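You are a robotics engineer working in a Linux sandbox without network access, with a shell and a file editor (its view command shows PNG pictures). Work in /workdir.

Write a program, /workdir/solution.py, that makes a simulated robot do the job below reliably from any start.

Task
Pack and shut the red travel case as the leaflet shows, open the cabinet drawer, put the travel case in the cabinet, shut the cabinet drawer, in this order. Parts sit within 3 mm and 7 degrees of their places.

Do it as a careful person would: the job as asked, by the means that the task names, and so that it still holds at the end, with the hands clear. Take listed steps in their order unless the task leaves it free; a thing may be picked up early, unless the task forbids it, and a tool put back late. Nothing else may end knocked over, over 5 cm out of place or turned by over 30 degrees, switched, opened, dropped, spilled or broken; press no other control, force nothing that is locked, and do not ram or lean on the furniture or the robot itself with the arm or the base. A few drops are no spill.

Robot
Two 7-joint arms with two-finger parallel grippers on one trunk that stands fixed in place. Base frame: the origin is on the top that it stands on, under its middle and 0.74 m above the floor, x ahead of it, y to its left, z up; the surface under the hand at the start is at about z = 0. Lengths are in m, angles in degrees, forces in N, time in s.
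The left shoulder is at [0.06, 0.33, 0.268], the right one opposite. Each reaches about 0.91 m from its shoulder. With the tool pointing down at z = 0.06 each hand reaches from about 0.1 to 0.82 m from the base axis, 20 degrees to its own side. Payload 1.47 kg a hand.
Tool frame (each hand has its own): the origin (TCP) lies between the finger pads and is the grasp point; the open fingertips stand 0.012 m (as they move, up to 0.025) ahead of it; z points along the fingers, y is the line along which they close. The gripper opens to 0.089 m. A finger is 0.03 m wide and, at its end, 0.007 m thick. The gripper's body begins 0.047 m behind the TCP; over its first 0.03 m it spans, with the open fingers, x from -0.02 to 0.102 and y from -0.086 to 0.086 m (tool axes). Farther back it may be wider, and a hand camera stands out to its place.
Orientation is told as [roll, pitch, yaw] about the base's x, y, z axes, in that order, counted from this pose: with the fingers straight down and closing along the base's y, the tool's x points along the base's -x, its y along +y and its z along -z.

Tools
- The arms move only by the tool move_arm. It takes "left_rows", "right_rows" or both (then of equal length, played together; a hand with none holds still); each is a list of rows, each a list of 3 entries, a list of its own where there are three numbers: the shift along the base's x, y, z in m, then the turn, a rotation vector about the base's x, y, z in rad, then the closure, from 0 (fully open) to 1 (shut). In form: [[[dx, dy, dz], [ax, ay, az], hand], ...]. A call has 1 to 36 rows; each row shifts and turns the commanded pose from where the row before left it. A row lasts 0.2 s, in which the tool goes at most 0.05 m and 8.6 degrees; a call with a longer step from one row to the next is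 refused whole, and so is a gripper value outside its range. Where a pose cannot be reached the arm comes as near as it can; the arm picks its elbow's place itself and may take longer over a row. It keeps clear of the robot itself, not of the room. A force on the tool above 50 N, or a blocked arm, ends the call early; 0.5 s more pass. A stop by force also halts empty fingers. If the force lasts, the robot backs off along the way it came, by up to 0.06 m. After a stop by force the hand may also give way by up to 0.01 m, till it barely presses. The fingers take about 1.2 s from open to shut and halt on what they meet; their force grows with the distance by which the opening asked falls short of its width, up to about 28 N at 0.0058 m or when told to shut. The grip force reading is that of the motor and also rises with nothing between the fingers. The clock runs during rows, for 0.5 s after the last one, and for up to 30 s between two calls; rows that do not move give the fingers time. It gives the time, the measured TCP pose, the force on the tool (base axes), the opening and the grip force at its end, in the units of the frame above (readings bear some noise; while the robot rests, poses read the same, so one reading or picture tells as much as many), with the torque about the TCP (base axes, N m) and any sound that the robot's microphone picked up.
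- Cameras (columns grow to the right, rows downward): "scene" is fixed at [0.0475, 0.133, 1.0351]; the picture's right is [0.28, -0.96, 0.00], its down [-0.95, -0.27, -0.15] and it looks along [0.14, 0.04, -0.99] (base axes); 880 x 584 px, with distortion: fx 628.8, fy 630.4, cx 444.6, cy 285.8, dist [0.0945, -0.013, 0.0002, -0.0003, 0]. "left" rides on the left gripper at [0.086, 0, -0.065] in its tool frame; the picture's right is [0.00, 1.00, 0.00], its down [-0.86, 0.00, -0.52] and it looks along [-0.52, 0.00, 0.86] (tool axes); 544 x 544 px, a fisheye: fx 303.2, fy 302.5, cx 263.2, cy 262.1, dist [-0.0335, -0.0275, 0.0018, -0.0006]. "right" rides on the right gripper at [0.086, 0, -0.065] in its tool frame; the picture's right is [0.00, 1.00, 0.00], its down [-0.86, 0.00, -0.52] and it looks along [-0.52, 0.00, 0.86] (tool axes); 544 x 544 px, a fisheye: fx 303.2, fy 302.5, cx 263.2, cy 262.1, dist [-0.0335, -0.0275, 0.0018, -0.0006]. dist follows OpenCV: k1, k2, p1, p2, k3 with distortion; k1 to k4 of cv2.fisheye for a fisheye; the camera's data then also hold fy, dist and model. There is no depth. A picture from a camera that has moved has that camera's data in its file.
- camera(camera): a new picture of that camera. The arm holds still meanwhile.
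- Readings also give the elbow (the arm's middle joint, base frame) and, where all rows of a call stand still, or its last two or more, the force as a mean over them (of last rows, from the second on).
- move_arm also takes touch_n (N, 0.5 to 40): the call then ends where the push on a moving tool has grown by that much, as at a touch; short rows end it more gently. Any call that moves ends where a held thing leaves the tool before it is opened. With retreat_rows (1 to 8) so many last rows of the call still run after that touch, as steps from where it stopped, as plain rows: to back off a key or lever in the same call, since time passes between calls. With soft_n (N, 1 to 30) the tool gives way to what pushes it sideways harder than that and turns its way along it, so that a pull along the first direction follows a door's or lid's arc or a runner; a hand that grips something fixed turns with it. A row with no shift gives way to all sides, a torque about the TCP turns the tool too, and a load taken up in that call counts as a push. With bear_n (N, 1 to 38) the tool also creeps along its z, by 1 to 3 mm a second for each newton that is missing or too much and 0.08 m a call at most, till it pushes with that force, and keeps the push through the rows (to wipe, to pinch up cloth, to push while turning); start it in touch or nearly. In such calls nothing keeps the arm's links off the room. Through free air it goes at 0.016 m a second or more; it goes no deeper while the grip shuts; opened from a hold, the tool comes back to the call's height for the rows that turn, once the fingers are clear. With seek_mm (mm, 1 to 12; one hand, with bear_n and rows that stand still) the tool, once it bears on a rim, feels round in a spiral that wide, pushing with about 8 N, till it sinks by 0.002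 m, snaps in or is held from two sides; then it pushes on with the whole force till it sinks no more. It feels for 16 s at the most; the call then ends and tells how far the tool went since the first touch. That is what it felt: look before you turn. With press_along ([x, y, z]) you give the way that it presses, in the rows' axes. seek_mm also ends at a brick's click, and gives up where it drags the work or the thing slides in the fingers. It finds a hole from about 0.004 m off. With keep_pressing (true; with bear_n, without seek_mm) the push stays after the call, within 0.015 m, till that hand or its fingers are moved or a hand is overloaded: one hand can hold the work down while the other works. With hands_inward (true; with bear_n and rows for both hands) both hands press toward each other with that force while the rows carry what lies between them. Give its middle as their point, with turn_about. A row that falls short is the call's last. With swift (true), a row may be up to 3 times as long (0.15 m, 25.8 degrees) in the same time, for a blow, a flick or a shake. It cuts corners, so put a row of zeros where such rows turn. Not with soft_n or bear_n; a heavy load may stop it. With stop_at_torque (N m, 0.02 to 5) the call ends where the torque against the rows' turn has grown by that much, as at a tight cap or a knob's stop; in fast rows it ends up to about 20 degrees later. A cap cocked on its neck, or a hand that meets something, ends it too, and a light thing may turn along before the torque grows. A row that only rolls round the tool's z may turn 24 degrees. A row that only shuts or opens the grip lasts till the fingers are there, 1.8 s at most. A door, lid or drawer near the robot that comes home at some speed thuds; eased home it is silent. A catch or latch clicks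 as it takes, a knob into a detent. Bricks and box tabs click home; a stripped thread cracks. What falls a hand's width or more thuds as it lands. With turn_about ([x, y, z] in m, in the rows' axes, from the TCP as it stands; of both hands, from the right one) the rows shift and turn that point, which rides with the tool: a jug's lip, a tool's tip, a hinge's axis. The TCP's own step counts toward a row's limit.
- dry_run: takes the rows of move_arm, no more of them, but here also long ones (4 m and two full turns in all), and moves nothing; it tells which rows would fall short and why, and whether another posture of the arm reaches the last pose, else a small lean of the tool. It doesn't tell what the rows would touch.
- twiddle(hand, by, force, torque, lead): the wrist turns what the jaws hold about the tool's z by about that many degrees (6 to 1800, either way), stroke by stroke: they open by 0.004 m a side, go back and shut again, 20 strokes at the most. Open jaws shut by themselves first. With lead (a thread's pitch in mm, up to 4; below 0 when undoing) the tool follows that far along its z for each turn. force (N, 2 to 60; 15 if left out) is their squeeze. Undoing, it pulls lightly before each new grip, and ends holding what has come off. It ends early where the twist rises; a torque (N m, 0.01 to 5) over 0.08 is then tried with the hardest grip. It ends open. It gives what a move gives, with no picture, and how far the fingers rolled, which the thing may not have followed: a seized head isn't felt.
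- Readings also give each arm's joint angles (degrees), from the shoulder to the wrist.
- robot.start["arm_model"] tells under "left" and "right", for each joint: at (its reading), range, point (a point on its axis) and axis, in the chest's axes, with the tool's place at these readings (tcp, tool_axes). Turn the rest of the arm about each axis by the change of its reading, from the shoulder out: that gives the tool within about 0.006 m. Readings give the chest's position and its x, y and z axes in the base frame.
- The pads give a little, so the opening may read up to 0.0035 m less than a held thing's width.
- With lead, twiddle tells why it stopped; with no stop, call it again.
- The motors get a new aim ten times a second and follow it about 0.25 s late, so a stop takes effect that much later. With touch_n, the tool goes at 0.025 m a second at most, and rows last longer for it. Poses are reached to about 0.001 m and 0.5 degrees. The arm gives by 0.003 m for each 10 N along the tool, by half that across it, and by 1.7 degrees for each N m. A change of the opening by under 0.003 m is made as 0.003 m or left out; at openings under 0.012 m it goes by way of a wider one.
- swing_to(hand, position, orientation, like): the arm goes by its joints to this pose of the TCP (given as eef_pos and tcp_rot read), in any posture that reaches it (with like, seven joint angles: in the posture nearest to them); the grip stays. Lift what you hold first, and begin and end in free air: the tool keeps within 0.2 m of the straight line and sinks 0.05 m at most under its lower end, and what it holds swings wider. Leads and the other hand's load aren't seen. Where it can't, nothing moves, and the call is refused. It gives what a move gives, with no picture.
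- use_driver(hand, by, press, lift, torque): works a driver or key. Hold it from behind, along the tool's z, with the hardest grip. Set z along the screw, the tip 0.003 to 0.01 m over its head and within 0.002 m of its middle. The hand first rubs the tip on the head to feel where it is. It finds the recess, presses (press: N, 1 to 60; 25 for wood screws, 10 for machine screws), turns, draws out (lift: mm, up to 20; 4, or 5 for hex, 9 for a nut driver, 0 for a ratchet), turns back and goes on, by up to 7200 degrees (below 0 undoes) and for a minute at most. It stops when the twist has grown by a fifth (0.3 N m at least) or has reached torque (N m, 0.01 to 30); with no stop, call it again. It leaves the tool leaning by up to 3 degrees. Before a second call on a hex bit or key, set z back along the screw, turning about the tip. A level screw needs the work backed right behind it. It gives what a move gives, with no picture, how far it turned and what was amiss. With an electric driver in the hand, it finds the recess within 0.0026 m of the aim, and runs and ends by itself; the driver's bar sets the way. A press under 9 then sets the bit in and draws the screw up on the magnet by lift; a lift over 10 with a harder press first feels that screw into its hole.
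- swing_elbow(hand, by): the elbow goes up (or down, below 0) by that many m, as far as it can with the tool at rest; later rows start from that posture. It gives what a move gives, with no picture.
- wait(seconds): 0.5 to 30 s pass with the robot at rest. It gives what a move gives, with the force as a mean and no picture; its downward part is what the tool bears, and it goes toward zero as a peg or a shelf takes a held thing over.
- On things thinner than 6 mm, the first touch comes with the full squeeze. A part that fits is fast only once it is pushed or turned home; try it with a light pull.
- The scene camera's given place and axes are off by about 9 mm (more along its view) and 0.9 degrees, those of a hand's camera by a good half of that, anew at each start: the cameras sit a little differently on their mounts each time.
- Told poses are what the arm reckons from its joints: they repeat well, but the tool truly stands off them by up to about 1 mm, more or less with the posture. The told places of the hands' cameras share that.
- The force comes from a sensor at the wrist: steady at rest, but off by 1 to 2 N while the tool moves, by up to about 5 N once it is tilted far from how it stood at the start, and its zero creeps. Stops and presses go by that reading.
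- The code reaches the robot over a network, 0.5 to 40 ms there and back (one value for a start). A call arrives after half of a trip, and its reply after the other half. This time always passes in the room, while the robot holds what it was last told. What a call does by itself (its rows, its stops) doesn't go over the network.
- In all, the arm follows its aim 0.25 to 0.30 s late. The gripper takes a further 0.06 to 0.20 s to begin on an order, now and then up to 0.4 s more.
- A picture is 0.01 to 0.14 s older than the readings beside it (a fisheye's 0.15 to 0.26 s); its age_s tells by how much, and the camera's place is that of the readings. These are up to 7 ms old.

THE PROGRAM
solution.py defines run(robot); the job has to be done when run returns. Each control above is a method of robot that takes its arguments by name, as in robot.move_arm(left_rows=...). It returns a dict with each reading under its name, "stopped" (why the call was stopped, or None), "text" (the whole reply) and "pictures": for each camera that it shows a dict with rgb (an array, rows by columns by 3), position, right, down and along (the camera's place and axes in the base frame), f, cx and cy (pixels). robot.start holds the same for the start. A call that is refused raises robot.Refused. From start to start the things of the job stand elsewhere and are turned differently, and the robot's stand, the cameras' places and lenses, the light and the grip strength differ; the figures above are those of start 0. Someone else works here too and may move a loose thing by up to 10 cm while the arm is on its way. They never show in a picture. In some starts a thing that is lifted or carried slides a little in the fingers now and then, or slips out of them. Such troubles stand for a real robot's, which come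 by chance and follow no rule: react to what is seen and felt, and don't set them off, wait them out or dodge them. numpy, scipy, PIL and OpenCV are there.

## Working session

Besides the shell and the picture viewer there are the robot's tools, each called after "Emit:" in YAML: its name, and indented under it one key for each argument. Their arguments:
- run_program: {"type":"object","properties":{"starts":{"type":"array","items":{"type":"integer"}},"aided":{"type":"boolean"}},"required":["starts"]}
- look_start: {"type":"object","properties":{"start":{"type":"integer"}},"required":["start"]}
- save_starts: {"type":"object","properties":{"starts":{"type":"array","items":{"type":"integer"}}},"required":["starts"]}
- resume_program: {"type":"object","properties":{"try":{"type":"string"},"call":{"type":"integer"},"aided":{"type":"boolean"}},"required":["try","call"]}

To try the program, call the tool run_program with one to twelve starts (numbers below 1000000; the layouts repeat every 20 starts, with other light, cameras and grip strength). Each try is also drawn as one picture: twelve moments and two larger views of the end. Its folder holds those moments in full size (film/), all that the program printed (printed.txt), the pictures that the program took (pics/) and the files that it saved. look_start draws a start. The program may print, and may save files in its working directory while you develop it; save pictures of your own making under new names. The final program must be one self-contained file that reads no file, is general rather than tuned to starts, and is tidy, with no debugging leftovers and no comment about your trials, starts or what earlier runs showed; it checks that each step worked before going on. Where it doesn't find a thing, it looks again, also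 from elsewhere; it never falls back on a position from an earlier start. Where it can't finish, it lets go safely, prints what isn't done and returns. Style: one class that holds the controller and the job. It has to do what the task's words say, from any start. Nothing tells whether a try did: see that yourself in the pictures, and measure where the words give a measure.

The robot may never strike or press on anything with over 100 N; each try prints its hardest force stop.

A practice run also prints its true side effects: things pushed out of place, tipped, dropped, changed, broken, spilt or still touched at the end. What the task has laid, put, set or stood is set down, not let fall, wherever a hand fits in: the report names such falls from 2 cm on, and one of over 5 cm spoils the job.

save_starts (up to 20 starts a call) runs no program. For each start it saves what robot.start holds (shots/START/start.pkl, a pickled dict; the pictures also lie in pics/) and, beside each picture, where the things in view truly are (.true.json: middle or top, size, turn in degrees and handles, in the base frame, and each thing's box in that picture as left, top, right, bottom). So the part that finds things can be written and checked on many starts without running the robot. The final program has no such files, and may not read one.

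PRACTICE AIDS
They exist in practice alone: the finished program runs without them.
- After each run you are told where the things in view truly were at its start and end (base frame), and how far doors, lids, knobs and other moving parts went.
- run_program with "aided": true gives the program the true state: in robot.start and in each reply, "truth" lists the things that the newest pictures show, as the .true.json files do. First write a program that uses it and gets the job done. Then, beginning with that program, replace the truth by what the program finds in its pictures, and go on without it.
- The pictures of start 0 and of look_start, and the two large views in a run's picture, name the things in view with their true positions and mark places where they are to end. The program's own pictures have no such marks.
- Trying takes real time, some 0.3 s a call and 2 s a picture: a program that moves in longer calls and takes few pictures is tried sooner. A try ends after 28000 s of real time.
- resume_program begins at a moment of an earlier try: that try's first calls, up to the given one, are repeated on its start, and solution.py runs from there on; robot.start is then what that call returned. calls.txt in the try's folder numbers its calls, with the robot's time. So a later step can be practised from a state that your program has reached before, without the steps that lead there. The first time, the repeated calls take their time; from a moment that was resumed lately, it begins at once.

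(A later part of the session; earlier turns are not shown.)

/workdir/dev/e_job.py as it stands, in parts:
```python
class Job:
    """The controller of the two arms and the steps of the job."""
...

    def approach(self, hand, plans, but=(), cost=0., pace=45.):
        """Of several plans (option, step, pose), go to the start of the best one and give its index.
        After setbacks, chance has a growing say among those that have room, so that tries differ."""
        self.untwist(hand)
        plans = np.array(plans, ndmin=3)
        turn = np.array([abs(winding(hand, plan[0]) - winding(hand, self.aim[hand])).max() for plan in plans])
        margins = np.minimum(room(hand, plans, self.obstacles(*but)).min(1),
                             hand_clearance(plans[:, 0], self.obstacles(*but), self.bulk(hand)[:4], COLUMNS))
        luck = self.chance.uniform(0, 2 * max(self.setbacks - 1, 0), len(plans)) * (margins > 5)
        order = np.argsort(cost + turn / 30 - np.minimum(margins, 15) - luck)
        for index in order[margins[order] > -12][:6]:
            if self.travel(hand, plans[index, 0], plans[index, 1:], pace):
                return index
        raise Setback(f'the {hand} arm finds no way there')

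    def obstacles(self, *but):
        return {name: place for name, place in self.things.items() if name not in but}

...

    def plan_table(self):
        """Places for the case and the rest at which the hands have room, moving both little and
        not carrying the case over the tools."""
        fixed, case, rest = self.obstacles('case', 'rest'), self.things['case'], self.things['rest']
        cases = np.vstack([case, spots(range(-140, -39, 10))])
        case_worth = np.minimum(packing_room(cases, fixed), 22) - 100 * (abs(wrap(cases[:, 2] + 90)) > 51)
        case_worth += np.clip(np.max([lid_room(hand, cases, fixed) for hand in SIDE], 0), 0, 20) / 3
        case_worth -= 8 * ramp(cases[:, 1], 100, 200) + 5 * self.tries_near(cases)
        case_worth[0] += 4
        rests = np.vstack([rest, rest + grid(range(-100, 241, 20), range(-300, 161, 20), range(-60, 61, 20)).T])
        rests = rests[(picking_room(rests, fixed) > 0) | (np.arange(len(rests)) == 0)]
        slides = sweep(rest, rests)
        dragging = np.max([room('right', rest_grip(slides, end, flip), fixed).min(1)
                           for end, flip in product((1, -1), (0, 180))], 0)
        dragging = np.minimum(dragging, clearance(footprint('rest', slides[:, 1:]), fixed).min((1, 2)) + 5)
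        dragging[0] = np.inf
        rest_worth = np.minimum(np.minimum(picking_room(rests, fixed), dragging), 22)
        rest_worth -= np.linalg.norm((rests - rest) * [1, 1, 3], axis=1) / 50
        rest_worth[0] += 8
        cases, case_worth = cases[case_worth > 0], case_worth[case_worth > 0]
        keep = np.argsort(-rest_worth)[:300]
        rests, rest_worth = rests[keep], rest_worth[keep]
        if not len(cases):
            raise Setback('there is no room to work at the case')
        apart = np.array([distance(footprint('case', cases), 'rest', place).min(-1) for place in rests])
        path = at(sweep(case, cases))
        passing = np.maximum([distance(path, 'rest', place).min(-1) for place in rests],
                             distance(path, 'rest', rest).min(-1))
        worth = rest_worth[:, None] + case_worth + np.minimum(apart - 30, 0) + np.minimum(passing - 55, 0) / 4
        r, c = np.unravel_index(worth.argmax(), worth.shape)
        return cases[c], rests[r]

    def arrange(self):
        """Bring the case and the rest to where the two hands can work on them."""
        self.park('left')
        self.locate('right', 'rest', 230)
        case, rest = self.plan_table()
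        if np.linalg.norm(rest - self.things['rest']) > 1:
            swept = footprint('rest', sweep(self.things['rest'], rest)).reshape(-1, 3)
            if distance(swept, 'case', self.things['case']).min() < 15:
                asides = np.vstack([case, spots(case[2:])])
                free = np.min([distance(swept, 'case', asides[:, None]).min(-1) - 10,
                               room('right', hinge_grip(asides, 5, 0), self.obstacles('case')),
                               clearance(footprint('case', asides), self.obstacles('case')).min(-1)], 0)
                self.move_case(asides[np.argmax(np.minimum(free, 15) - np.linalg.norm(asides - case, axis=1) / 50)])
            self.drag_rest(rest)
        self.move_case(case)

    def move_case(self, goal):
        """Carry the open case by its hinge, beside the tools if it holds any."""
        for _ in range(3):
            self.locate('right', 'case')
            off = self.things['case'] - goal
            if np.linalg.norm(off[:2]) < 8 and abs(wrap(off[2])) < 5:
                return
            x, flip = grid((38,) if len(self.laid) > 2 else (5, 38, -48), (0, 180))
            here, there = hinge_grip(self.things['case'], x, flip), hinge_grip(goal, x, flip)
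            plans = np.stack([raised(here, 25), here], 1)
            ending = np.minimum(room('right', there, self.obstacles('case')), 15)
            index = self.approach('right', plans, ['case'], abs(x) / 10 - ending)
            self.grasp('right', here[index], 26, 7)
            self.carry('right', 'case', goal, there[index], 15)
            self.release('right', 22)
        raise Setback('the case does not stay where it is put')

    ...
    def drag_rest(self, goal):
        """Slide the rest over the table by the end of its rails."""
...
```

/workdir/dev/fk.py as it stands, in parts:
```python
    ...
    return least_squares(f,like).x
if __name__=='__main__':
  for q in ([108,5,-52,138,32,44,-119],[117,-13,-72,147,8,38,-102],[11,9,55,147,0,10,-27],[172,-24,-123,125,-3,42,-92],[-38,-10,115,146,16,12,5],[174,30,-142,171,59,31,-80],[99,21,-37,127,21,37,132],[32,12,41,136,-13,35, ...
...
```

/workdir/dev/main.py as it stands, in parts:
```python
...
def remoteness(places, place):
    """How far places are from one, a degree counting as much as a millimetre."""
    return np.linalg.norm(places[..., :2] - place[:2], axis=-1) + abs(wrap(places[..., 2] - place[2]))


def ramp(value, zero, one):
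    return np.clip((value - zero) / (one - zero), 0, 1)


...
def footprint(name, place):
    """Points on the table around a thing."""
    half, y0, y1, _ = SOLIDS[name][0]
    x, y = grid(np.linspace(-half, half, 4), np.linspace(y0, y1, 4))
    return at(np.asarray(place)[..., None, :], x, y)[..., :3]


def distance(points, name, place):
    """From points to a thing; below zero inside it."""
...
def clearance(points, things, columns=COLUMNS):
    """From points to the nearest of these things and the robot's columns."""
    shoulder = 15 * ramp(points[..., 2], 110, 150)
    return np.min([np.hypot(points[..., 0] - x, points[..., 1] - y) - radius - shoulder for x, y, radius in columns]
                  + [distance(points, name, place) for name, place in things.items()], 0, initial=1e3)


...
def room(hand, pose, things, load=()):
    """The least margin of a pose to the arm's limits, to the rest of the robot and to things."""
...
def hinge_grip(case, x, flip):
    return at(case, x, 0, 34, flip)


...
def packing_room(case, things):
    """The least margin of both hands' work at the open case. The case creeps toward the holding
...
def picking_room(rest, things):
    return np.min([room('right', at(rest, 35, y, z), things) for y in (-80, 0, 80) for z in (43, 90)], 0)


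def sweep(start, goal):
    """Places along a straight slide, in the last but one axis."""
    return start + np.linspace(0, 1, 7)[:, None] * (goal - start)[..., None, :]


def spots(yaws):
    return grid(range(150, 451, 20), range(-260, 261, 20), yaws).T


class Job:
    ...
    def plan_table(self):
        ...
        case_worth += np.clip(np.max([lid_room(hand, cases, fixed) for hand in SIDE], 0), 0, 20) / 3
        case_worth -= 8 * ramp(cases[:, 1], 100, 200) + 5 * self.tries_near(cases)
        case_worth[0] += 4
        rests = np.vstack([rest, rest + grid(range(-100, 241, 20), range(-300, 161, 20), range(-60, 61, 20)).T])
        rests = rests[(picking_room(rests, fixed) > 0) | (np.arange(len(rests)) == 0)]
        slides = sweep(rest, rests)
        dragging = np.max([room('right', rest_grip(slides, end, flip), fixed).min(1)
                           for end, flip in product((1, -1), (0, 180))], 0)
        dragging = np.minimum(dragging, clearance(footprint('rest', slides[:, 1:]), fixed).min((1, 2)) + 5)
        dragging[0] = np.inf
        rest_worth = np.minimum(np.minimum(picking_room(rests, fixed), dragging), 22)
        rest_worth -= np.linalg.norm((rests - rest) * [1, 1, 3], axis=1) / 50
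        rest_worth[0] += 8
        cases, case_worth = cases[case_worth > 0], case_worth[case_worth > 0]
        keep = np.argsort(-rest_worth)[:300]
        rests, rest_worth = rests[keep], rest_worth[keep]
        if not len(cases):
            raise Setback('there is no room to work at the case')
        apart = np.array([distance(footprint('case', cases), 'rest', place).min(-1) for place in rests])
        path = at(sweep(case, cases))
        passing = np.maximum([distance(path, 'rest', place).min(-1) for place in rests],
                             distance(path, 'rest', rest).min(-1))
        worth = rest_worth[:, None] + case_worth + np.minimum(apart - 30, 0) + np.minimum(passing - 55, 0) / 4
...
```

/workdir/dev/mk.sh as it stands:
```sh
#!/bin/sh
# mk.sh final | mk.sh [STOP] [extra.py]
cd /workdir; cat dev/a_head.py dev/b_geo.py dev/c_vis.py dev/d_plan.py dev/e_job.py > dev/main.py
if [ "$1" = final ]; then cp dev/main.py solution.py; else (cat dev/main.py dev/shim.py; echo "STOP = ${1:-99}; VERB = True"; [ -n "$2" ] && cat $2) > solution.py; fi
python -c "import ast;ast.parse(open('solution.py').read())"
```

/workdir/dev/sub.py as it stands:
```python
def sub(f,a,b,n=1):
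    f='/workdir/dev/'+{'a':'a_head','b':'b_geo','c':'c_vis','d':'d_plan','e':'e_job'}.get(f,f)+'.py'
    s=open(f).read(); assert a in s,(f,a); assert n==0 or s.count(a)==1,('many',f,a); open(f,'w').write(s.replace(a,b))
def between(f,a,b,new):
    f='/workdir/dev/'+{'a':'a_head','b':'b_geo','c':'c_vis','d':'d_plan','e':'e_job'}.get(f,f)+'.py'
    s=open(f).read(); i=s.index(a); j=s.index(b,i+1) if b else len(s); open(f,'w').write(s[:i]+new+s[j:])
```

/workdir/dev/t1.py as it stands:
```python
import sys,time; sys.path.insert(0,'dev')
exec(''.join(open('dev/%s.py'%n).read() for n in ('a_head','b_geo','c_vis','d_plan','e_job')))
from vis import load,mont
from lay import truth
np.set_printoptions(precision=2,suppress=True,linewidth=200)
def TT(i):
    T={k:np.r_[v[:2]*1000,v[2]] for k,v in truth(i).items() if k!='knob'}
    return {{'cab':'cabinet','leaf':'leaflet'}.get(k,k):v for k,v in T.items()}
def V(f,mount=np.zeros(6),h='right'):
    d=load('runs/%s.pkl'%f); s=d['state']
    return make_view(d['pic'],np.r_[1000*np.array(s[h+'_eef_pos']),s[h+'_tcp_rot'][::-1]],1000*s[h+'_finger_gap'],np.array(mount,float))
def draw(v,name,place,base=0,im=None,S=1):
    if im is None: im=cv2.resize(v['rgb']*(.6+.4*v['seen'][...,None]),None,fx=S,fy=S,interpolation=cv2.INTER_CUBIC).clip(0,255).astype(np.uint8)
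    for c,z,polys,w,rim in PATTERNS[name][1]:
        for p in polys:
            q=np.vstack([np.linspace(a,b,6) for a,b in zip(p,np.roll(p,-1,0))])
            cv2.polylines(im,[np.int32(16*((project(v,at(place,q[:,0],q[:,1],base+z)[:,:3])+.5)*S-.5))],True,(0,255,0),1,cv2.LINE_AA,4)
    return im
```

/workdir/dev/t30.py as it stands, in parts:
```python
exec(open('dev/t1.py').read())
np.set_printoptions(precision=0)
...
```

```bash
cd /workdir && cat > dev/t31.py <<'E'
exec(open('dev/t1.py').read())
import inspect,textwrap,re
np.set_printoptions(precision=0)
src=open('dev/e_job.py').read()
body=src[src.index('    def plan_table'):src.index('    def arrange')]
body=re.sub(r'        return cases\[c\], rests\[r\]','        return locals()',body)
exec(textwrap.dedent(body))
for i in map(int,sys.argv[1:]):
    j=Job.__new__(Job); j.things=TT(i); j.things['drawer']=j.things['cabinet']; j.tried=[]; j.setbacks=0; j.chance=np.random.default_rng(0)
    L=plan_table(j); w=L['worth']
    print('layout',i,'pick now %.0f'%picking_room(L['rest'],L['fixed']))
    best=w.max(0)
    for c in np.argsort(-best)[:12]:
        r=w[:,c].argmax()
        print(L['cases'][c],L['rests'][r],'w %.1f case %.1f rest %.1f apart %.0f passing %.0f'%(w[r,c],L['case_worth'][c],L['rest_worth'][r],L['apart'][r,c],L['passing'][r,c]))
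E
python dev/t31.py 18
```

```text
layout 18 pick now -108
[ 310. -260.  -40.] [ 306.  -56. -128.] w 35.5 case 18.1 rest 17.4 apart 59 passing 63
[ 310. -240.  -40.] [ 306.  -56. -128.] w 32.5 case 15.1 rest 17.4 apart 43 passing 63
[ 330. -200. -120.] [ 326.  -36. -108.] w 32.2 case 16.1 rest 16.3 apart 34 passing 54
[ 330. -200. -110.] [ 326.  -36. -108.] w 29.7 case 13.6 rest 16.3 apart 42 passing 54
[ 310. -220.  -40.] [ 326.  -56. -128.] w 29.4 case 12.3 rest 17.1 apart 39 passing 74
[ 330. -180. -120.] [ 366. -456. -148.] w 29.2 case 22.0 rest 7.2 apart 81 passing 171
[ 310. -160. -130.] [ 366. -456. -148.] w 29.2 case 22.0 rest 7.2 apart 107 passing 194
[ 290. -140. -140.] [ 366. -456. -148.] w 29.2 case 22.0 rest 7.2 apart 142 passing 218
[ 330. -240.  -40.] [ 306.  -56. -128.] w 28.7 case 11.4 rest 17.4 apart 30 passing 62
[ 290. -200.  -40.] [ 326.  -56. -128.] w 28.6 case 11.4 rest 17.1 apart 36 passing 74
[ 290. -120. -140.] [ 326. -296.  -28.] w 27.3 case 18.1 rest 9.3 apart 31 passing 84
[ 330. -220.  -40.] [ 326.  -36. -108.] w 27.0 case 10.7 rest 16.3 apart 54 passing 56
```

```bash
cd /workdir; python - <<'E'
exec(open('dev/t1.py').read())
np.set_printoptions(precision=0)
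for i in range(20): print(i,TT(i))
E
```

```text
0 {'case': array([149., 109., 154.]), 'rest': array([ 186.,  -75., -118.]), 'cabinet': array([ 394.,  429., -108.]), 'leaflet': array([570.,  30., -88.])}
1 {'case': array([346., -37., -35.]), 'rest': array([ 282., -227.,  -59.]), 'cabinet': array([356., 257., -81.]), 'leaflet': array([ 589., -240.,  -81.])}
2 {'case': array([266.,  45.,  86.]), 'rest': array([ 312., -219.,  -81.]), 'cabinet': array([ 396.,  309., -115.]), 'leaflet': array([ 611., -136.,  -90.])}
3 {'case': array([311.,  46.,   7.]), 'rest': array([ 355., -171., -121.]), 'cabinet': array([499., 383., -84.]), 'leaflet': array([603., -66., -94.])}
4 {'case': array([216., 115., -26.]), 'rest': array([ 298., -104., -111.]), 'cabinet': array([ 463.,  321., -120.]), 'leaflet': array([ 553., -102.,  -82.])}
5 {'case': array([354., -41.,   7.]), 'rest': array([ 349., -208.,  -91.]), 'cabinet': array([454., 260., -93.])}
6 {'case': array([408., -41.,  -4.]), 'rest': array([ 358., -297.,  -81.]), 'cabinet': array([ 391.,  230., -124.]), 'leaflet': array([ 628., -228.,  -96.])}
7 {'case': array([222., -43.,  84.]), 'rest': array([ 161., -184.,  -89.]), 'cabinet': array([358., 287., -72.]), 'leaflet': array([ 542., -181.,  -81.])}
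8 {'case': array([332., -20., -74.]), 'rest': array([ 282., -195.,  -83.]), 'cabinet': array([ 429.,  356., -102.]), 'leaflet': array([534., -71., -81.])}
9 {'case': array([ 325., -169.,   95.]), 'rest': array([ 147., -192.,  -90.]), 'cabinet': array([401., 209., -84.]), 'leaflet': array([ 542., -197.,  -87.])}
10 {'case': array([411., -55.,   6.]), 'rest': array([ 396., -186.,  -95.]), 'cabinet': array([407., 232., -90.])}
11 {'case': array([340., -40., -41.]), 'rest': array([ 229., -227.,  -96.]), 'cabinet': array([411., 256., -73.]), 'leaflet': array([ 581., -174.,  -79.])}
12 {'case': array([ 420., -114., -122.]), 'rest': array([ 356., -292.,  -82.]), 'cabinet': array([ 452.,  225., -119.]), 'leaflet': array([ 609., -163.,  -92.])}
13 {'case': array([217.,  13.,   0.]), 'rest': array([ 408., -215.,  -95.]), 'cabinet': array([416., 288., -80.]), 'leaflet': array([ 643., -111.,  -95.])}
14 {'case': array([417., -95., 136.]), 'rest': array([ 438., -289., -126.]), 'cabinet': array([439., 273., -94.])}
15 {'case': array([ 267.,  -32., -152.]), 'rest': array([ 192., -194.,  -72.]), 'cabinet': array([439., 287., -65.]), 'leaflet': array([ 572., -166.,  -96.])}
16 {'case': array([322.,   6., -14.]), 'rest': array([ 224., -223.,  -58.]), 'cabinet': array([346., 285., -71.]), 'leaflet': array([ 583., -108.,  -88.])}
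17 {'case': array([222., -74.,  -1.]), 'rest': array([ 301., -243., -124.]), 'cabinet': array([454.,  82., -90.]), 'leaflet': array([ 673., -199.,  -86.])}
18 {'case': array([146., -53., 146.]), 'rest': array([ 166., -196.,  -88.]), 'cabinet': array([358., 199., -97.]), 'leaflet': array([ 534., -217.,  -97.])}
19 {'case': array([281., -92., -21.]), 'rest': array([ 261., -260.,  -86.]), 'cabinet': array([465., 197., -93.]), 'leaflet': array([ 540., -189.,  -78.])}
```

```bash
cd /workdir && python - <<'E'
exec(open('dev/sub.py').read())
sub('e','''        After setbacks, chance has a growing say among those that have room, so that tries differ."""
''','''        """
''') if False else None
sub('e','''    def approach(self, hand, plans, but=(), cost=0., pace=45.):
        """Of several plans (option, step, pose), go to the start of the best one and give its index.
        After setbacks, chance has a growing say among those that have room, so that tries differ."""
''','''    def luck(self, margins):
        """After setbacks, chance has a growing say among options that have room, so that tries differ."""
        return self.chance.uniform(0, 2 * max(self.setbacks - 1, 0), margins.shape) * (margins > 5)

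    def approach(self, hand, plans, but=(), cost=0., pace=45.):
        """Of several plans (option, step, pose), go to the start of the best one and give its index."""
''')
sub('e','''        luck = self.chance.uniform(0, 2 * max(self.setbacks - 1, 0), len(plans)) * (margins > 5)
        order = np.argsort(cost + turn / 30 - np.minimum(margins, 15) - luck)
''','''        order = np.argsort(cost + turn / 30 - np.minimum(margins, 15) - self.luck(margins))
''')
sub('e','spots(range(-140, -39, 10))','spots(range(-140, -79, 10))')
sub('e','''        worth = rest_worth[:, None] + case_worth + np.minimum(apart - 30, 0) + np.minimum(passing - 55, 0) / 4
''','''        worth = (rest_worth + self.luck(rest_worth))[:, None] + case_worth + self.luck(case_worth)
        worth += np.minimum(apart - 30, 0) + np.minimum(passing - 55, 0) / 4
''')
between('e','''                asides = np.vstack([case, spots(case[2:])])''','''            self.drag_rest(rest)
        self.move_case(case)''','''                self.move_case(self.refuge(case, swept))
''')
sub('e','''    def move_case(self, goal):
''','''    def refuge(self, goal, swept):
        """A place for the case, at or near its goal, that is clear of the points that the rest will sweep."""
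        others, places = self.obstacles('case'), np.vstack([goal, spots((goal[2], self.things['case'][2]))])
        free = np.min([distance(swept, 'case', places[:, None]).min(-1) - 10,
                       np.max([room('right', hinge_grip(places, 5, flip), others) for flip in (0, 180)], 0),
                       clearance(footprint('case', places), others).min(-1)], 0)
        worth = np.minimum(free, 15) - remoteness(places, goal) / 50 - 8 * ramp(places[:, 1], 100, 200)
        return places[np.argmax(worth + self.luck(free))]

    def move_case(self, goal):
''')
E
sed -n '/def arrange/,/def move_case/p' dev/e_job.py; grep -n "plan_table\|def arrange\|def move_case" dev/shim.py; cat dev/sub.py
```

```text
    def arrange(self):
        """Bring the case and the rest to where the two hands can work on them."""
        self.park('left')
        self.locate('right', 'rest', 230)
        case, rest = self.plan_table()
        if np.linalg.norm(rest - self.things['rest']) > 1:
            swept = footprint('rest', sweep(self.things['rest'], rest)).reshape(-1, 3)
            if distance(swept, 'case', self.things['case']).min() < 15:
                self.move_case(self.refuge(case, swept))
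            self.drag_rest(rest)
        self.move_case(case)

    def refuge(self, goal, swept):
        """A place for the case, at or near its goal, that is clear of the points that the rest will sweep."""
        others, places = self.obstacles('case'), np.vstack([goal, spots((goal[2], self.things['case'][2]))])
        free = np.min([distance(swept, 'case', places[:, None]).min(-1) - 10,
                       np.max([room('right', hinge_grip(places, 5, flip), others) for flip in (0, 180)], 0),
                       clearance(footprint('case', places), others).min(-1)], 0)
        worth = np.minimum(free, 15) - remoteness(places, goal) / 50 - 8 * ramp(places[:, 1], 100, 200)
        return places[np.argmax(worth + self.luck(free))]

    def move_case(self, goal):
123:SHOW = ['find', 'retrieve', 'drag', 'plan_table', 'tip_in_hand', 'lie_of', 'work_free', 'sight_case', 'make_room_for_lid', 'press_lid', 'stroke', 'sight_shut_case']
def sub(f,a,b,n=1):
    f='/workdir/dev/'+{'a':'a_head','b':'b_geo','c':'c_vis','d':'d_plan','e':'e_job'}.get(f,f)+'.py'
    s=open(f).read(); assert a in s,(f,a); assert n==0 or s.count(a)==1,('many',f,a); open(f,'w').write(s.replace(a,b))
def between(f,a,b,new):
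    f='/workdir/dev/'+{'a':'a_head','b':'b_geo','c':'c_vis','d':'d_plan','e':'e_job'}.get(f,f)+'.py'
    s=open(f).read(); i=s.index(a); j=s.index(b,i+1) if b else len(s); open(f,'w').write(s[:i]+new+s[j:])
```

```bash
cd /workdir && cat > dev/t32.py <<'E'
exec(open('dev/t1.py').read())
import textwrap,re
from multiprocessing import Pool
np.set_printoptions(precision=0)
src=open('dev/e_job.py').read()
body=src[src.index('    def plan_table'):src.index('    def arrange')]
body=re.sub(r'        return cases\[c\], rests\[r\]','        return locals()',body)
exec(textwrap.dedent(body))
def one(a):
    i,seed,S=a; rng=np.random.default_rng(seed*100+i)
    for _ in range(200):
        T={k:v+rng.normal(0,1,3)*np.array([S,S,S/3])*(2 if k in('leaflet','cabinet') and S<8 else 1) for k,v in TT(i).items()}
        if S<8: break
        ok=all(clearance(footprint(n,T[n]),{k:v for k,v in T.items() if k!=n}).min()>12 for n in ('case','rest','cabinet'))
        if ok: break
    T['drawer']=T['cabinet']
    j=Job.__new__(Job); j.things=T; j.tried=[]; j.setbacks=0; j.chance=np.random.default_rng(0)
    try: L=plan_table(j)
    except Exception as e: return i,None,str(e),T
    r,c=L['r'],L['c']; case,rest=L['cases'][c],L['rests'][r]
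    ref=None
    if np.linalg.norm(rest-T['rest'])>1:
        swept=footprint('rest',sweep(T['rest'],rest)).reshape(-1,3)
        if distance(swept,'case',T['case']).min()<15: ref=j.refuge(case,swept)
    return i,case,rest,ref,packing_room(case,L['fixed']),picking_room(rest,L['fixed']),L['rest_worth'][r],L['apart'][r,c],L['passing'][r,c],T
if __name__=='__main__':
    S=float(sys.argv[1]); n=int(sys.argv[2])
    with Pool(4) as p: R=p.map(one,[(i,s,S) for i in range(20) for s in range(n)])
    import pickle; pickle.dump(R,open('/tmp/plans.pkl','wb'))
    for r in R:
        if r[1] is None: print(r); continue
        if len(sys.argv)>3 and min(r[4],r[5])>8 and r[7]>15 and r[6]>0: continue
        print(r[0],r[1],r[2],'refuge',r[3] if r[3] is None or np.linalg.norm(r[3]-r[1])>1 else 'goal','pack %.0f pick %.0f rest %.0f apart %.0f pass %.0f'%r[4:9])
E
nproc; time OMP_NUM_THREADS=1 python dev/t32.py 2 4
```

```text
2
0 [ 350. -160. -120.] [ 326.   44. -138.] refuge [ 370. -200. -120.] pack 27 pick 52 rest 18 apart 31 pass 54
0 [ 330.   60. -130.] [ 247.  -76. -117.] refuge None pack 24 pick 24 rest 21 apart 38 pass 109
0 [ 330.   60. -130.] [ 227. -112. -118.] refuge None pack 24 pick 23 rest 21 apart 80 pass 132
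0 [ 350. -160. -120.] [ 306.   65. -138.] refuge [ 370. -160. -120.] pack 30 pick 52 rest 18 apart 35 pass 55
1 [ 370.  -20. -140.] [ 319. -245.  -39.] refuge None pack 23 pick 22 rest 20 apart 33 pass 107
1 [ 370.  -20. -140.] [ 323. -247.  -39.] refuge None pack 24 pick 26 rest 21 apart 36 pass 104
1 [ 370.  -20. -140.] [ 320. -243.  -39.] refuge None pack 22 pick 23 rest 21 apart 32 pass 102
1 [ 370.  -20. -140.] [ 340. -247.  -40.] refuge None pack 19 pick 40 rest 20 apart 42 pass 108
2 [ 370.  -20. -130.] [ 347. -216.  -60.] refuge None pack 25 pick 24 rest 21 apart 41 pass 142
2 [ 350.  -20. -140.] [ 350. -221.  -60.] refuge None pack 34 pick 26 rest 21 apart 66 pass 151
2 [ 370.  -20. -130.] [ 351. -242.  -60.] refuge None pack 27 pick 25 rest 20 apart 65 pass 148
2 [ 350.  -20. -140.] [ 351. -220.  -60.] refuge None pack 36 pick 28 rest 21 apart 66 pass 150
3 [ 350.   20. -140.] [ 354. -172. -121.] refuge None pack 39 pick 44 rest 30 apart 38 pass 123
3 [ 350.   20. -140.] [ 352. -169. -122.] refuge None pack 35 pick 44 rest 30 apart 35 pass 119
3 [ 350.   20. -140.] [ 358. -173. -119.] refuge None pack 32 pick 44 rest 30 apart 39 pass 124
3 [ 350.   20. -140.] [ 355. -173. -120.] refuge None pack 23 pick 44 rest 30 apart 39 pass 124
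4 [ 210.   20. -110.] [ 339. -167. -111.] refuge None pack 23 pick 35 rest 21 apart 35 pass 124
4 [310.  80. -80.] [ 298. -104. -111.] refuge None pack 14 pick 44 rest 30 apart 47 pass 136
4 [ 230.   20. -100.] [ 320. -164. -112.] refuge None pack 22 pick 23 rest 21 apart 38 pass 110
4 [310.  60. -80.] [ 298. -105. -111.] refuge None pack 15 pick 44 rest 30 apart 28 pass 118
5 [ 430.  -40. -140.] [ 370. -206.  -91.] refuge None pack 26 pick 32 rest 22 apart 38 pass 122
5 [ 430.  -40. -140.] [ 369. -209.  -90.] refuge None pack 27 pick 30 rest 22 apart 40 pass 129
5 [ 430.  -40. -140.] [ 370. -207.  -91.] refuge None pack 27 pick 31 rest 22 apart 40 pass 129
5 [ 430.  -40. -140.] [ 369. -207.  -92.] refuge None pack 29 pick 31 rest 22 apart 40 pass 125
6 [ 350. -140. -140.] [ 358. -295.  -80.] refuge None pack 39 pick 11 rest 19 apart 30 pass 114
6 [ 350. -120. -140.] [ 357. -296.  -82.] refuge None pack 40 pick 9 rest 17 apart 49 pass 135
6 [ 350. -140. -140.] [ 359. -298.  -81.] refuge None pack 39 pick 11 rest 19 apart 32 pass 117
6 [ 350. -120. -140.] [ 353. -293.  -82.] refuge None pack 40 pick 5 rest 13 apart 47 pass 132
7 [ 230.  -40. -140.] [ 299. -185.  -30.] refuge [ 230.  -20. -140.] pack 39 pick 23 rest 17 apart 30 pass 102
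7 [ 210.  -60. -130.] [ 305. -187.  -29.] refuge [ 210.  -20. -130.] pack 23 pick 29 rest 17 apart 41 pass 99
7 [ 210.  -60. -140.] [ 339. -206. -129.] refuge [ 210.    0. -140.] pack 27 pick 29 rest 18 apart 32 pass 91
7 [ 210.  -60. -130.] [ 301. -186.  -30.] refuge [ 210.  -20. -130.] pack 23 pick 24 rest 17 apart 40 pass 100
8 [ 230.   20. -130.] [ 321. -140.  -83.] refuge goal pack 26 pick 22 rest 16 apart 40 pass 130
8 [ 230.    0. -140.] [ 300. -194. -142.] refuge None pack 29 pick 26 rest 18 apart 36 pass 124
8 [ 230.   20. -100.] [ 323. -156. -103.] refuge goal pack 21 pick 23 rest 17 apart 42 pass 127
8 [ 270.   20. -130.] [ 322. -155. -103.] refuge goal pack 22 pick 22 rest 17 apart 31 pass 127
9 [ 330. -180. -110.] [208. -30. -50.] refuge [ 330. -260. -110.] pack 24 pick 21 rest 17 apart 69 pass 140
9 [ 290. -140. -130.] [204. -30. -50.] refuge [ 330. -260. -130.] pack 23 pick 18 rest 14 apart 31 pass 99
9 [ 330. -180. -110.] [207. -52. -72.] refuge [ 330. -260. -110.] pack 24 pick 18 rest 14 apart 30 pass 108
9 [ 330. -180. -110.] [204. -37. -50.] refuge [ 330. -240. -110.] pack 22 pick 20 rest 10 apart 67 pass 135
10 [ 190.  -60. -110.] [ 396. -187.  -95.] refuge None pack 23 pick 44 rest 30 apart 75 pass 80
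10 [ 190.  -60. -110.] [ 396. -189.  -95.] refuge None pack 23 pick 44 rest 30 apart 75 pass 83
10 [ 230.  -80. -140.] [ 399. -187.  -95.] refuge None pack 24 pick 44 rest 30 apart 35 pass 68
10 [ 190.  -60. -110.] [ 395. -186.  -94.] refuge None pack 23 pick 44 rest 30 apart 73 pass 81
11 [ 350. -160. -110.] [ 328. -367.  -56.] refuge None pack 27 pick 32 rest 18 apart 35 pass 125
11 [ 350. -160. -110.] [ 328. -366.  -54.] refuge None pack 34 pick 35 rest 18 apart 31 pass 121
11 [ 330. -160. -120.] [ 330. -345.  -57.] refuge None pack 23 pick 24 rest 18 apart 33 pass 116
11 [ 350. -160. -110.] [ 331. -367.  -56.] refuge None pack 28 pick 35 rest 18 apart 35 pass 126
12 [ 350. -120. -140.] [ 357. -289.  -83.] refuge None pack 25 pick 8 rest 16 apart 42 pass 128
12 [ 350. -120. -140.] [ 356. -294.  -81.] refuge None pack 34 pick 9 rest 17 apart 48 pass 129
12 [ 350. -120. -140.] [ 356. -290.  -82.] refuge None pack 32 pick 8 rest 16 apart 43 pass 123
12 [ 330. -120. -140.] [ 356. -293.  -82.] refuge None pack 31 pick 7 rest 15 apart 49 pass 127
13 [ 350.  -20. -140.] [ 408. -213.  -95.] refuge None pack 28 pick 27 rest 30 apart 58 pass 147
13 [ 350.  -20. -140.] [ 403. -213.  -93.] refuge None pack 29 pick 32 rest 30 apart 60 pass 150
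13 [ 350.  -20. -140.] [ 409. -215.  -96.] refuge None pack 36 pick 20 rest 28 apart 58 pass 148
13 [ 350.  -20. -140.] [ 409. -220.  -95.] refuge None pack 23 pick 33 rest 30 apart 64 pass 154
14 [ 370.  -80. -140.] [ 432. -290. -125.] refuge None pack 42 pick 44 rest 30 apart 37 pass 112
14 [ 370.  -80. -140.] [ 440. -287. -126.] refuge None pack 42 pick 44 rest 30 apart 40 pass 107
14 [ 370.  -80. -140.] [ 437. -291. -126.] refuge None pack 42 pick 44 rest 30 apart 41 pass 113
14 [ 370.  -80. -140.] [ 440. -289. -126.] refuge None pack 42 pick 44 rest 30 apart 42 pass 108
15 [ 370.  -20. -140.] [ 311. -253.  -31.] refuge None pack 22 pick 25 rest 18 apart 45 pass 121
15 [ 330. -180. -130.] [174. -34. -13.] refuge [ 370.   20. -130.] pack 28 pick 26 rest 17 apart 76 pass 53
15 [ 330. -180. -130.] [ 313. -376.  -53.] refuge None pack 28 pick 28 rest 18 apart 36 pass 111
15 [ 210.  -20. -120.] [ 314. -131.  -52.] refuge [ 190.  -20. -120.] pack 23 pick 31 rest 19 apart 33 pass 90
16 [ 330. -180. -130.] [ 326. -359.  -58.] refuge None pack 28 pick 24 rest 19 apart 34 pass 110
16 [ 370. -180. -120.] [ 300. -403.  -57.] refuge None pack 23 pick 24 rest 18 apart 51 pass 135
16 [ 370. -180. -120.] [ 306. -401.  -59.] refuge None pack 24 pick 27 rest 18 apart 48 pass 136
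16 [ 370. -180. -120.] [ 303. -400.  -58.] refuge None pack 22 pick 26 rest 18 apart 47 pass 133
17 [ 390. -240. -140.] [ 379. -407. -104.] refuge None pack 26 pick 35 rest 18 apart 34 pass 125
17 [ 390. -240. -140.] [ 384. -403. -104.] refuge None pack 30 pick 39 rest 18 apart 30 pass 120
17 [ 390. -240. -140.] [ 382. -400. -104.] refuge None pack 29 pick 36 rest 18 apart 27 pass 117
17 [ 390. -240. -140.] [ 383. -422. -123.] refuge None pack 25 pick 34 rest 18 apart 33 pass 117
18 [ 270. -120. -140.] [ 344. -272.  -27.] refuge None pack 23 pick 27 rest 15 apart 34 pass 96
18 [ 330. -200. -120.] [ 322.  -36. -108.] refuge [ 150.  140. -120.] pack 16 pick 24 rest 17 apart 33 pass 52
18 [ 330. -200. -120.] [ 326.  -36. -108.] refuge [ 150.  140. -120.] pack 16 pick 21 rest 16 apart 34 pass 54
18 [ 290. -140. -140.] [ 308. -334.  -47.] refuge None pack 30 pick 15 rest 8 apart 59 pass 116
19 [ 230.   60. -110.] [ 300. -159. -127.] refuge goal pack 27 pick 32 rest 19 apart 44 pass 128
19 [ 230.   60. -110.] [ 260. -140. -126.] refuge goal pack 27 pick 24 rest 19 apart 42 pass 130
19 [ 230.   60. -110.] [ 267. -142. -126.] refuge goal pack 27 pick 25 rest 19 apart 41 pass 128
19 [ 230.   60. -110.] [ 242. -123. -125.] refuge goal pack 27 pick 27 rest 18 apart 34 pass 125
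real	1m45.216s
user	3m6.320s
sys	0m18.762s
```

```bash
cd /workdir && python - <<'E'
exec(open('dev/sub.py').read())
sub('e','''        dragging = np.minimum(dragging, clearance(footprint('rest', slides[:, 1:]), fixed).min((1, 2)) + 5)
''','''        swept = footprint('rest', slides[:, 1:])
        dragging = np.minimum(dragging, clearance(swept, fixed).min((1, 2)) + 5)
''')
sub('e','''        rest_worth -= np.linalg.norm((rests - rest) * [1, 1, 3], axis=1) / 50
        rest_worth[0] += 8
''','''        rest_worth -= np.linalg.norm((rests - rest) * [1, 1, 3], axis=1) / 50
        rest_worth -= 4 * (distance(swept, 'case', case).min((1, 2)) < 15)
        rest_worth[0] += 8
''')
E
time OMP_NUM_THREADS=1 python dev/t32.py 2 4 | grep -E '^(0|4|7|8|9|15|18|19) '
```

```text
0 [ 330.   40. -120.] [ 246.  -96. -118.] refuge None pack 33 pick 32 rest 21 apart 47 pass 107
0 [ 330.   60. -130.] [ 247.  -76. -117.] refuge None pack 24 pick 24 rest 21 apart 38 pass 109
0 [ 330.   60. -130.] [ 227. -112. -118.] refuge None pack 24 pick 23 rest 21 apart 80 pass 132
0 [ 330.   60. -130.] [ 246.  -95. -118.] refuge None pack 20 pick 31 rest 21 apart 56 pass 108
4 [ 350. -160. -110.] [ 399. -367. -131.] refuge None pack 23 pick 40 rest 16 apart 39 pass 111
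4 [310.  80. -80.] [ 298. -104. -111.] refuge None pack 14 pick 44 rest 30 apart 47 pass 136
4 [ 230.   20. -100.] [ 320. -164. -112.] refuge None pack 22 pick 23 rest 21 apart 38 pass 110
4 [310.  60. -80.] [ 298. -105. -111.] refuge None pack 15 pick 44 rest 30 apart 28 pass 118
7 [ 210.  -60. -140.] [ 319. -225.  -30.] refuge None pack 27 pick 36 rest 17 apart 68 pass 135
7 [ 210.  -60. -140.] [ 305. -247.  -29.] refuge None pack 27 pick 22 rest 17 apart 73 pass 133
7 [ 210.  -60. -140.] [ 319. -246.  -29.] refuge None pack 27 pick 37 rest 17 apart 84 pass 143
7 [ 210.  -60. -140.] [ 321. -206.  -30.] refuge None pack 27 pick 39 rest 17 apart 54 pass 128
8 [ 230.    0. -140.] [ 321. -180. -123.] refuge None pack 29 pick 26 rest 15 apart 35 pass 130
8 [ 230.    0. -140.] [ 300. -194. -142.] refuge None pack 29 pick 26 rest 18 apart 36 pass 124
8 [ 230.    0. -140.] [ 323. -176. -123.] refuge None pack 25 pick 30 rest 16 apart 32 pass 127
8 [ 230.    0. -140.] [ 322. -175. -123.] refuge None pack 29 pick 29 rest 16 apart 31 pass 127
9 [ 330. -180. -110.] [208. -30. -50.] refuge [ 330. -260. -110.] pack 24 pick 21 rest 13 apart 69 pass 140
9 [ 290. -140. -130.] [204. -30. -50.] refuge [ 330. -260. -130.] pack 23 pick 18 rest 10 apart 31 pass 99
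9 [ 330. -180. -110.] [207. -52. -72.] refuge [ 330. -260. -110.] pack 24 pick 18 rest 10 apart 30 pass 108
9 [ 330. -180. -110.] [204. -37. -50.] refuge [ 330. -240. -110.] pack 22 pick 20 rest 6 apart 67 pass 135
15 [ 370.  -20. -140.] [ 311. -253.  -31.] refuge None pack 22 pick 25 rest 18 apart 45 pass 121
15 [ 350.  -20. -140.] [ 314. -254.  -33.] refuge None pack 16 pick 26 rest 18 apart 40 pass 123
15 [ 330. -180. -130.] [ 313. -376.  -53.] refuge None pack 28 pick 28 rest 18 apart 36 pass 111
15 [ 190.  -60. -110.] [ 334. -191.  -52.] refuge None pack 23 pick 27 rest 19 apart 67 pass 126
18 [ 270. -120. -140.] [ 344. -272.  -27.] refuge None pack 23 pick 27 rest 15 apart 34 pass 96
18 [ 270. -120. -140.] [ 342. -276.  -28.] refuge None pack 20 pick 22 rest 12 apart 36 pass 97
18 [ 330. -200. -120.] [ 326.  -36. -108.] refuge [ 150.  140. -120.] pack 16 pick 21 rest 12 apart 34 pass 54
18 [ 290. -140. -140.] [ 308. -334.  -47.] refuge None pack 30 pick 15 rest 8 apart 59 pass 116
19 [ 190.  -60. -110.] [ 300. -439.  -67.] refuge None pack 23 pick 30 rest 18 apart 261 pass 289
19 [ 190.  -60. -110.] [ 300. -460.  -66.] refuge None pack 23 pick 22 rest 18 apart 280 pass 310
19 [ 190.  -60. -110.] [ 287. -442.  -66.] refuge None pack 23 pick 24 rest 18 apart 259 pass 285
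19 [ 190.  -60. -110.] [ 302. -463.  -85.] refuge None pack 23 pick 26 rest 18 apart 284 pass 328
real	1m55.702s
user	3m23.761s
sys	0m19.627s
```

```bash
cd /workdir && python - <<'E'
exec(open('dev/sub.py').read())
sub('e','''        swept = footprint('rest', slides[:, 1:])
        dragging = np.minimum(dragging, clearance(swept, fixed).min((1, 2)) + 5)
''','''        dragging = np.minimum(dragging, clearance(footprint('rest', slides[:, 1:]), fixed).min((1, 2)) + 5)
''')
sub('e','''        rest_worth -= 4 * (distance(swept, 'case', case).min((1, 2)) < 15)
''','')
E
sed -i "s/SHOW = \['find',/SHOW = ['refuge', 'find',/" dev/shim.py; dev/mk.sh
```

```text
(no output)
```

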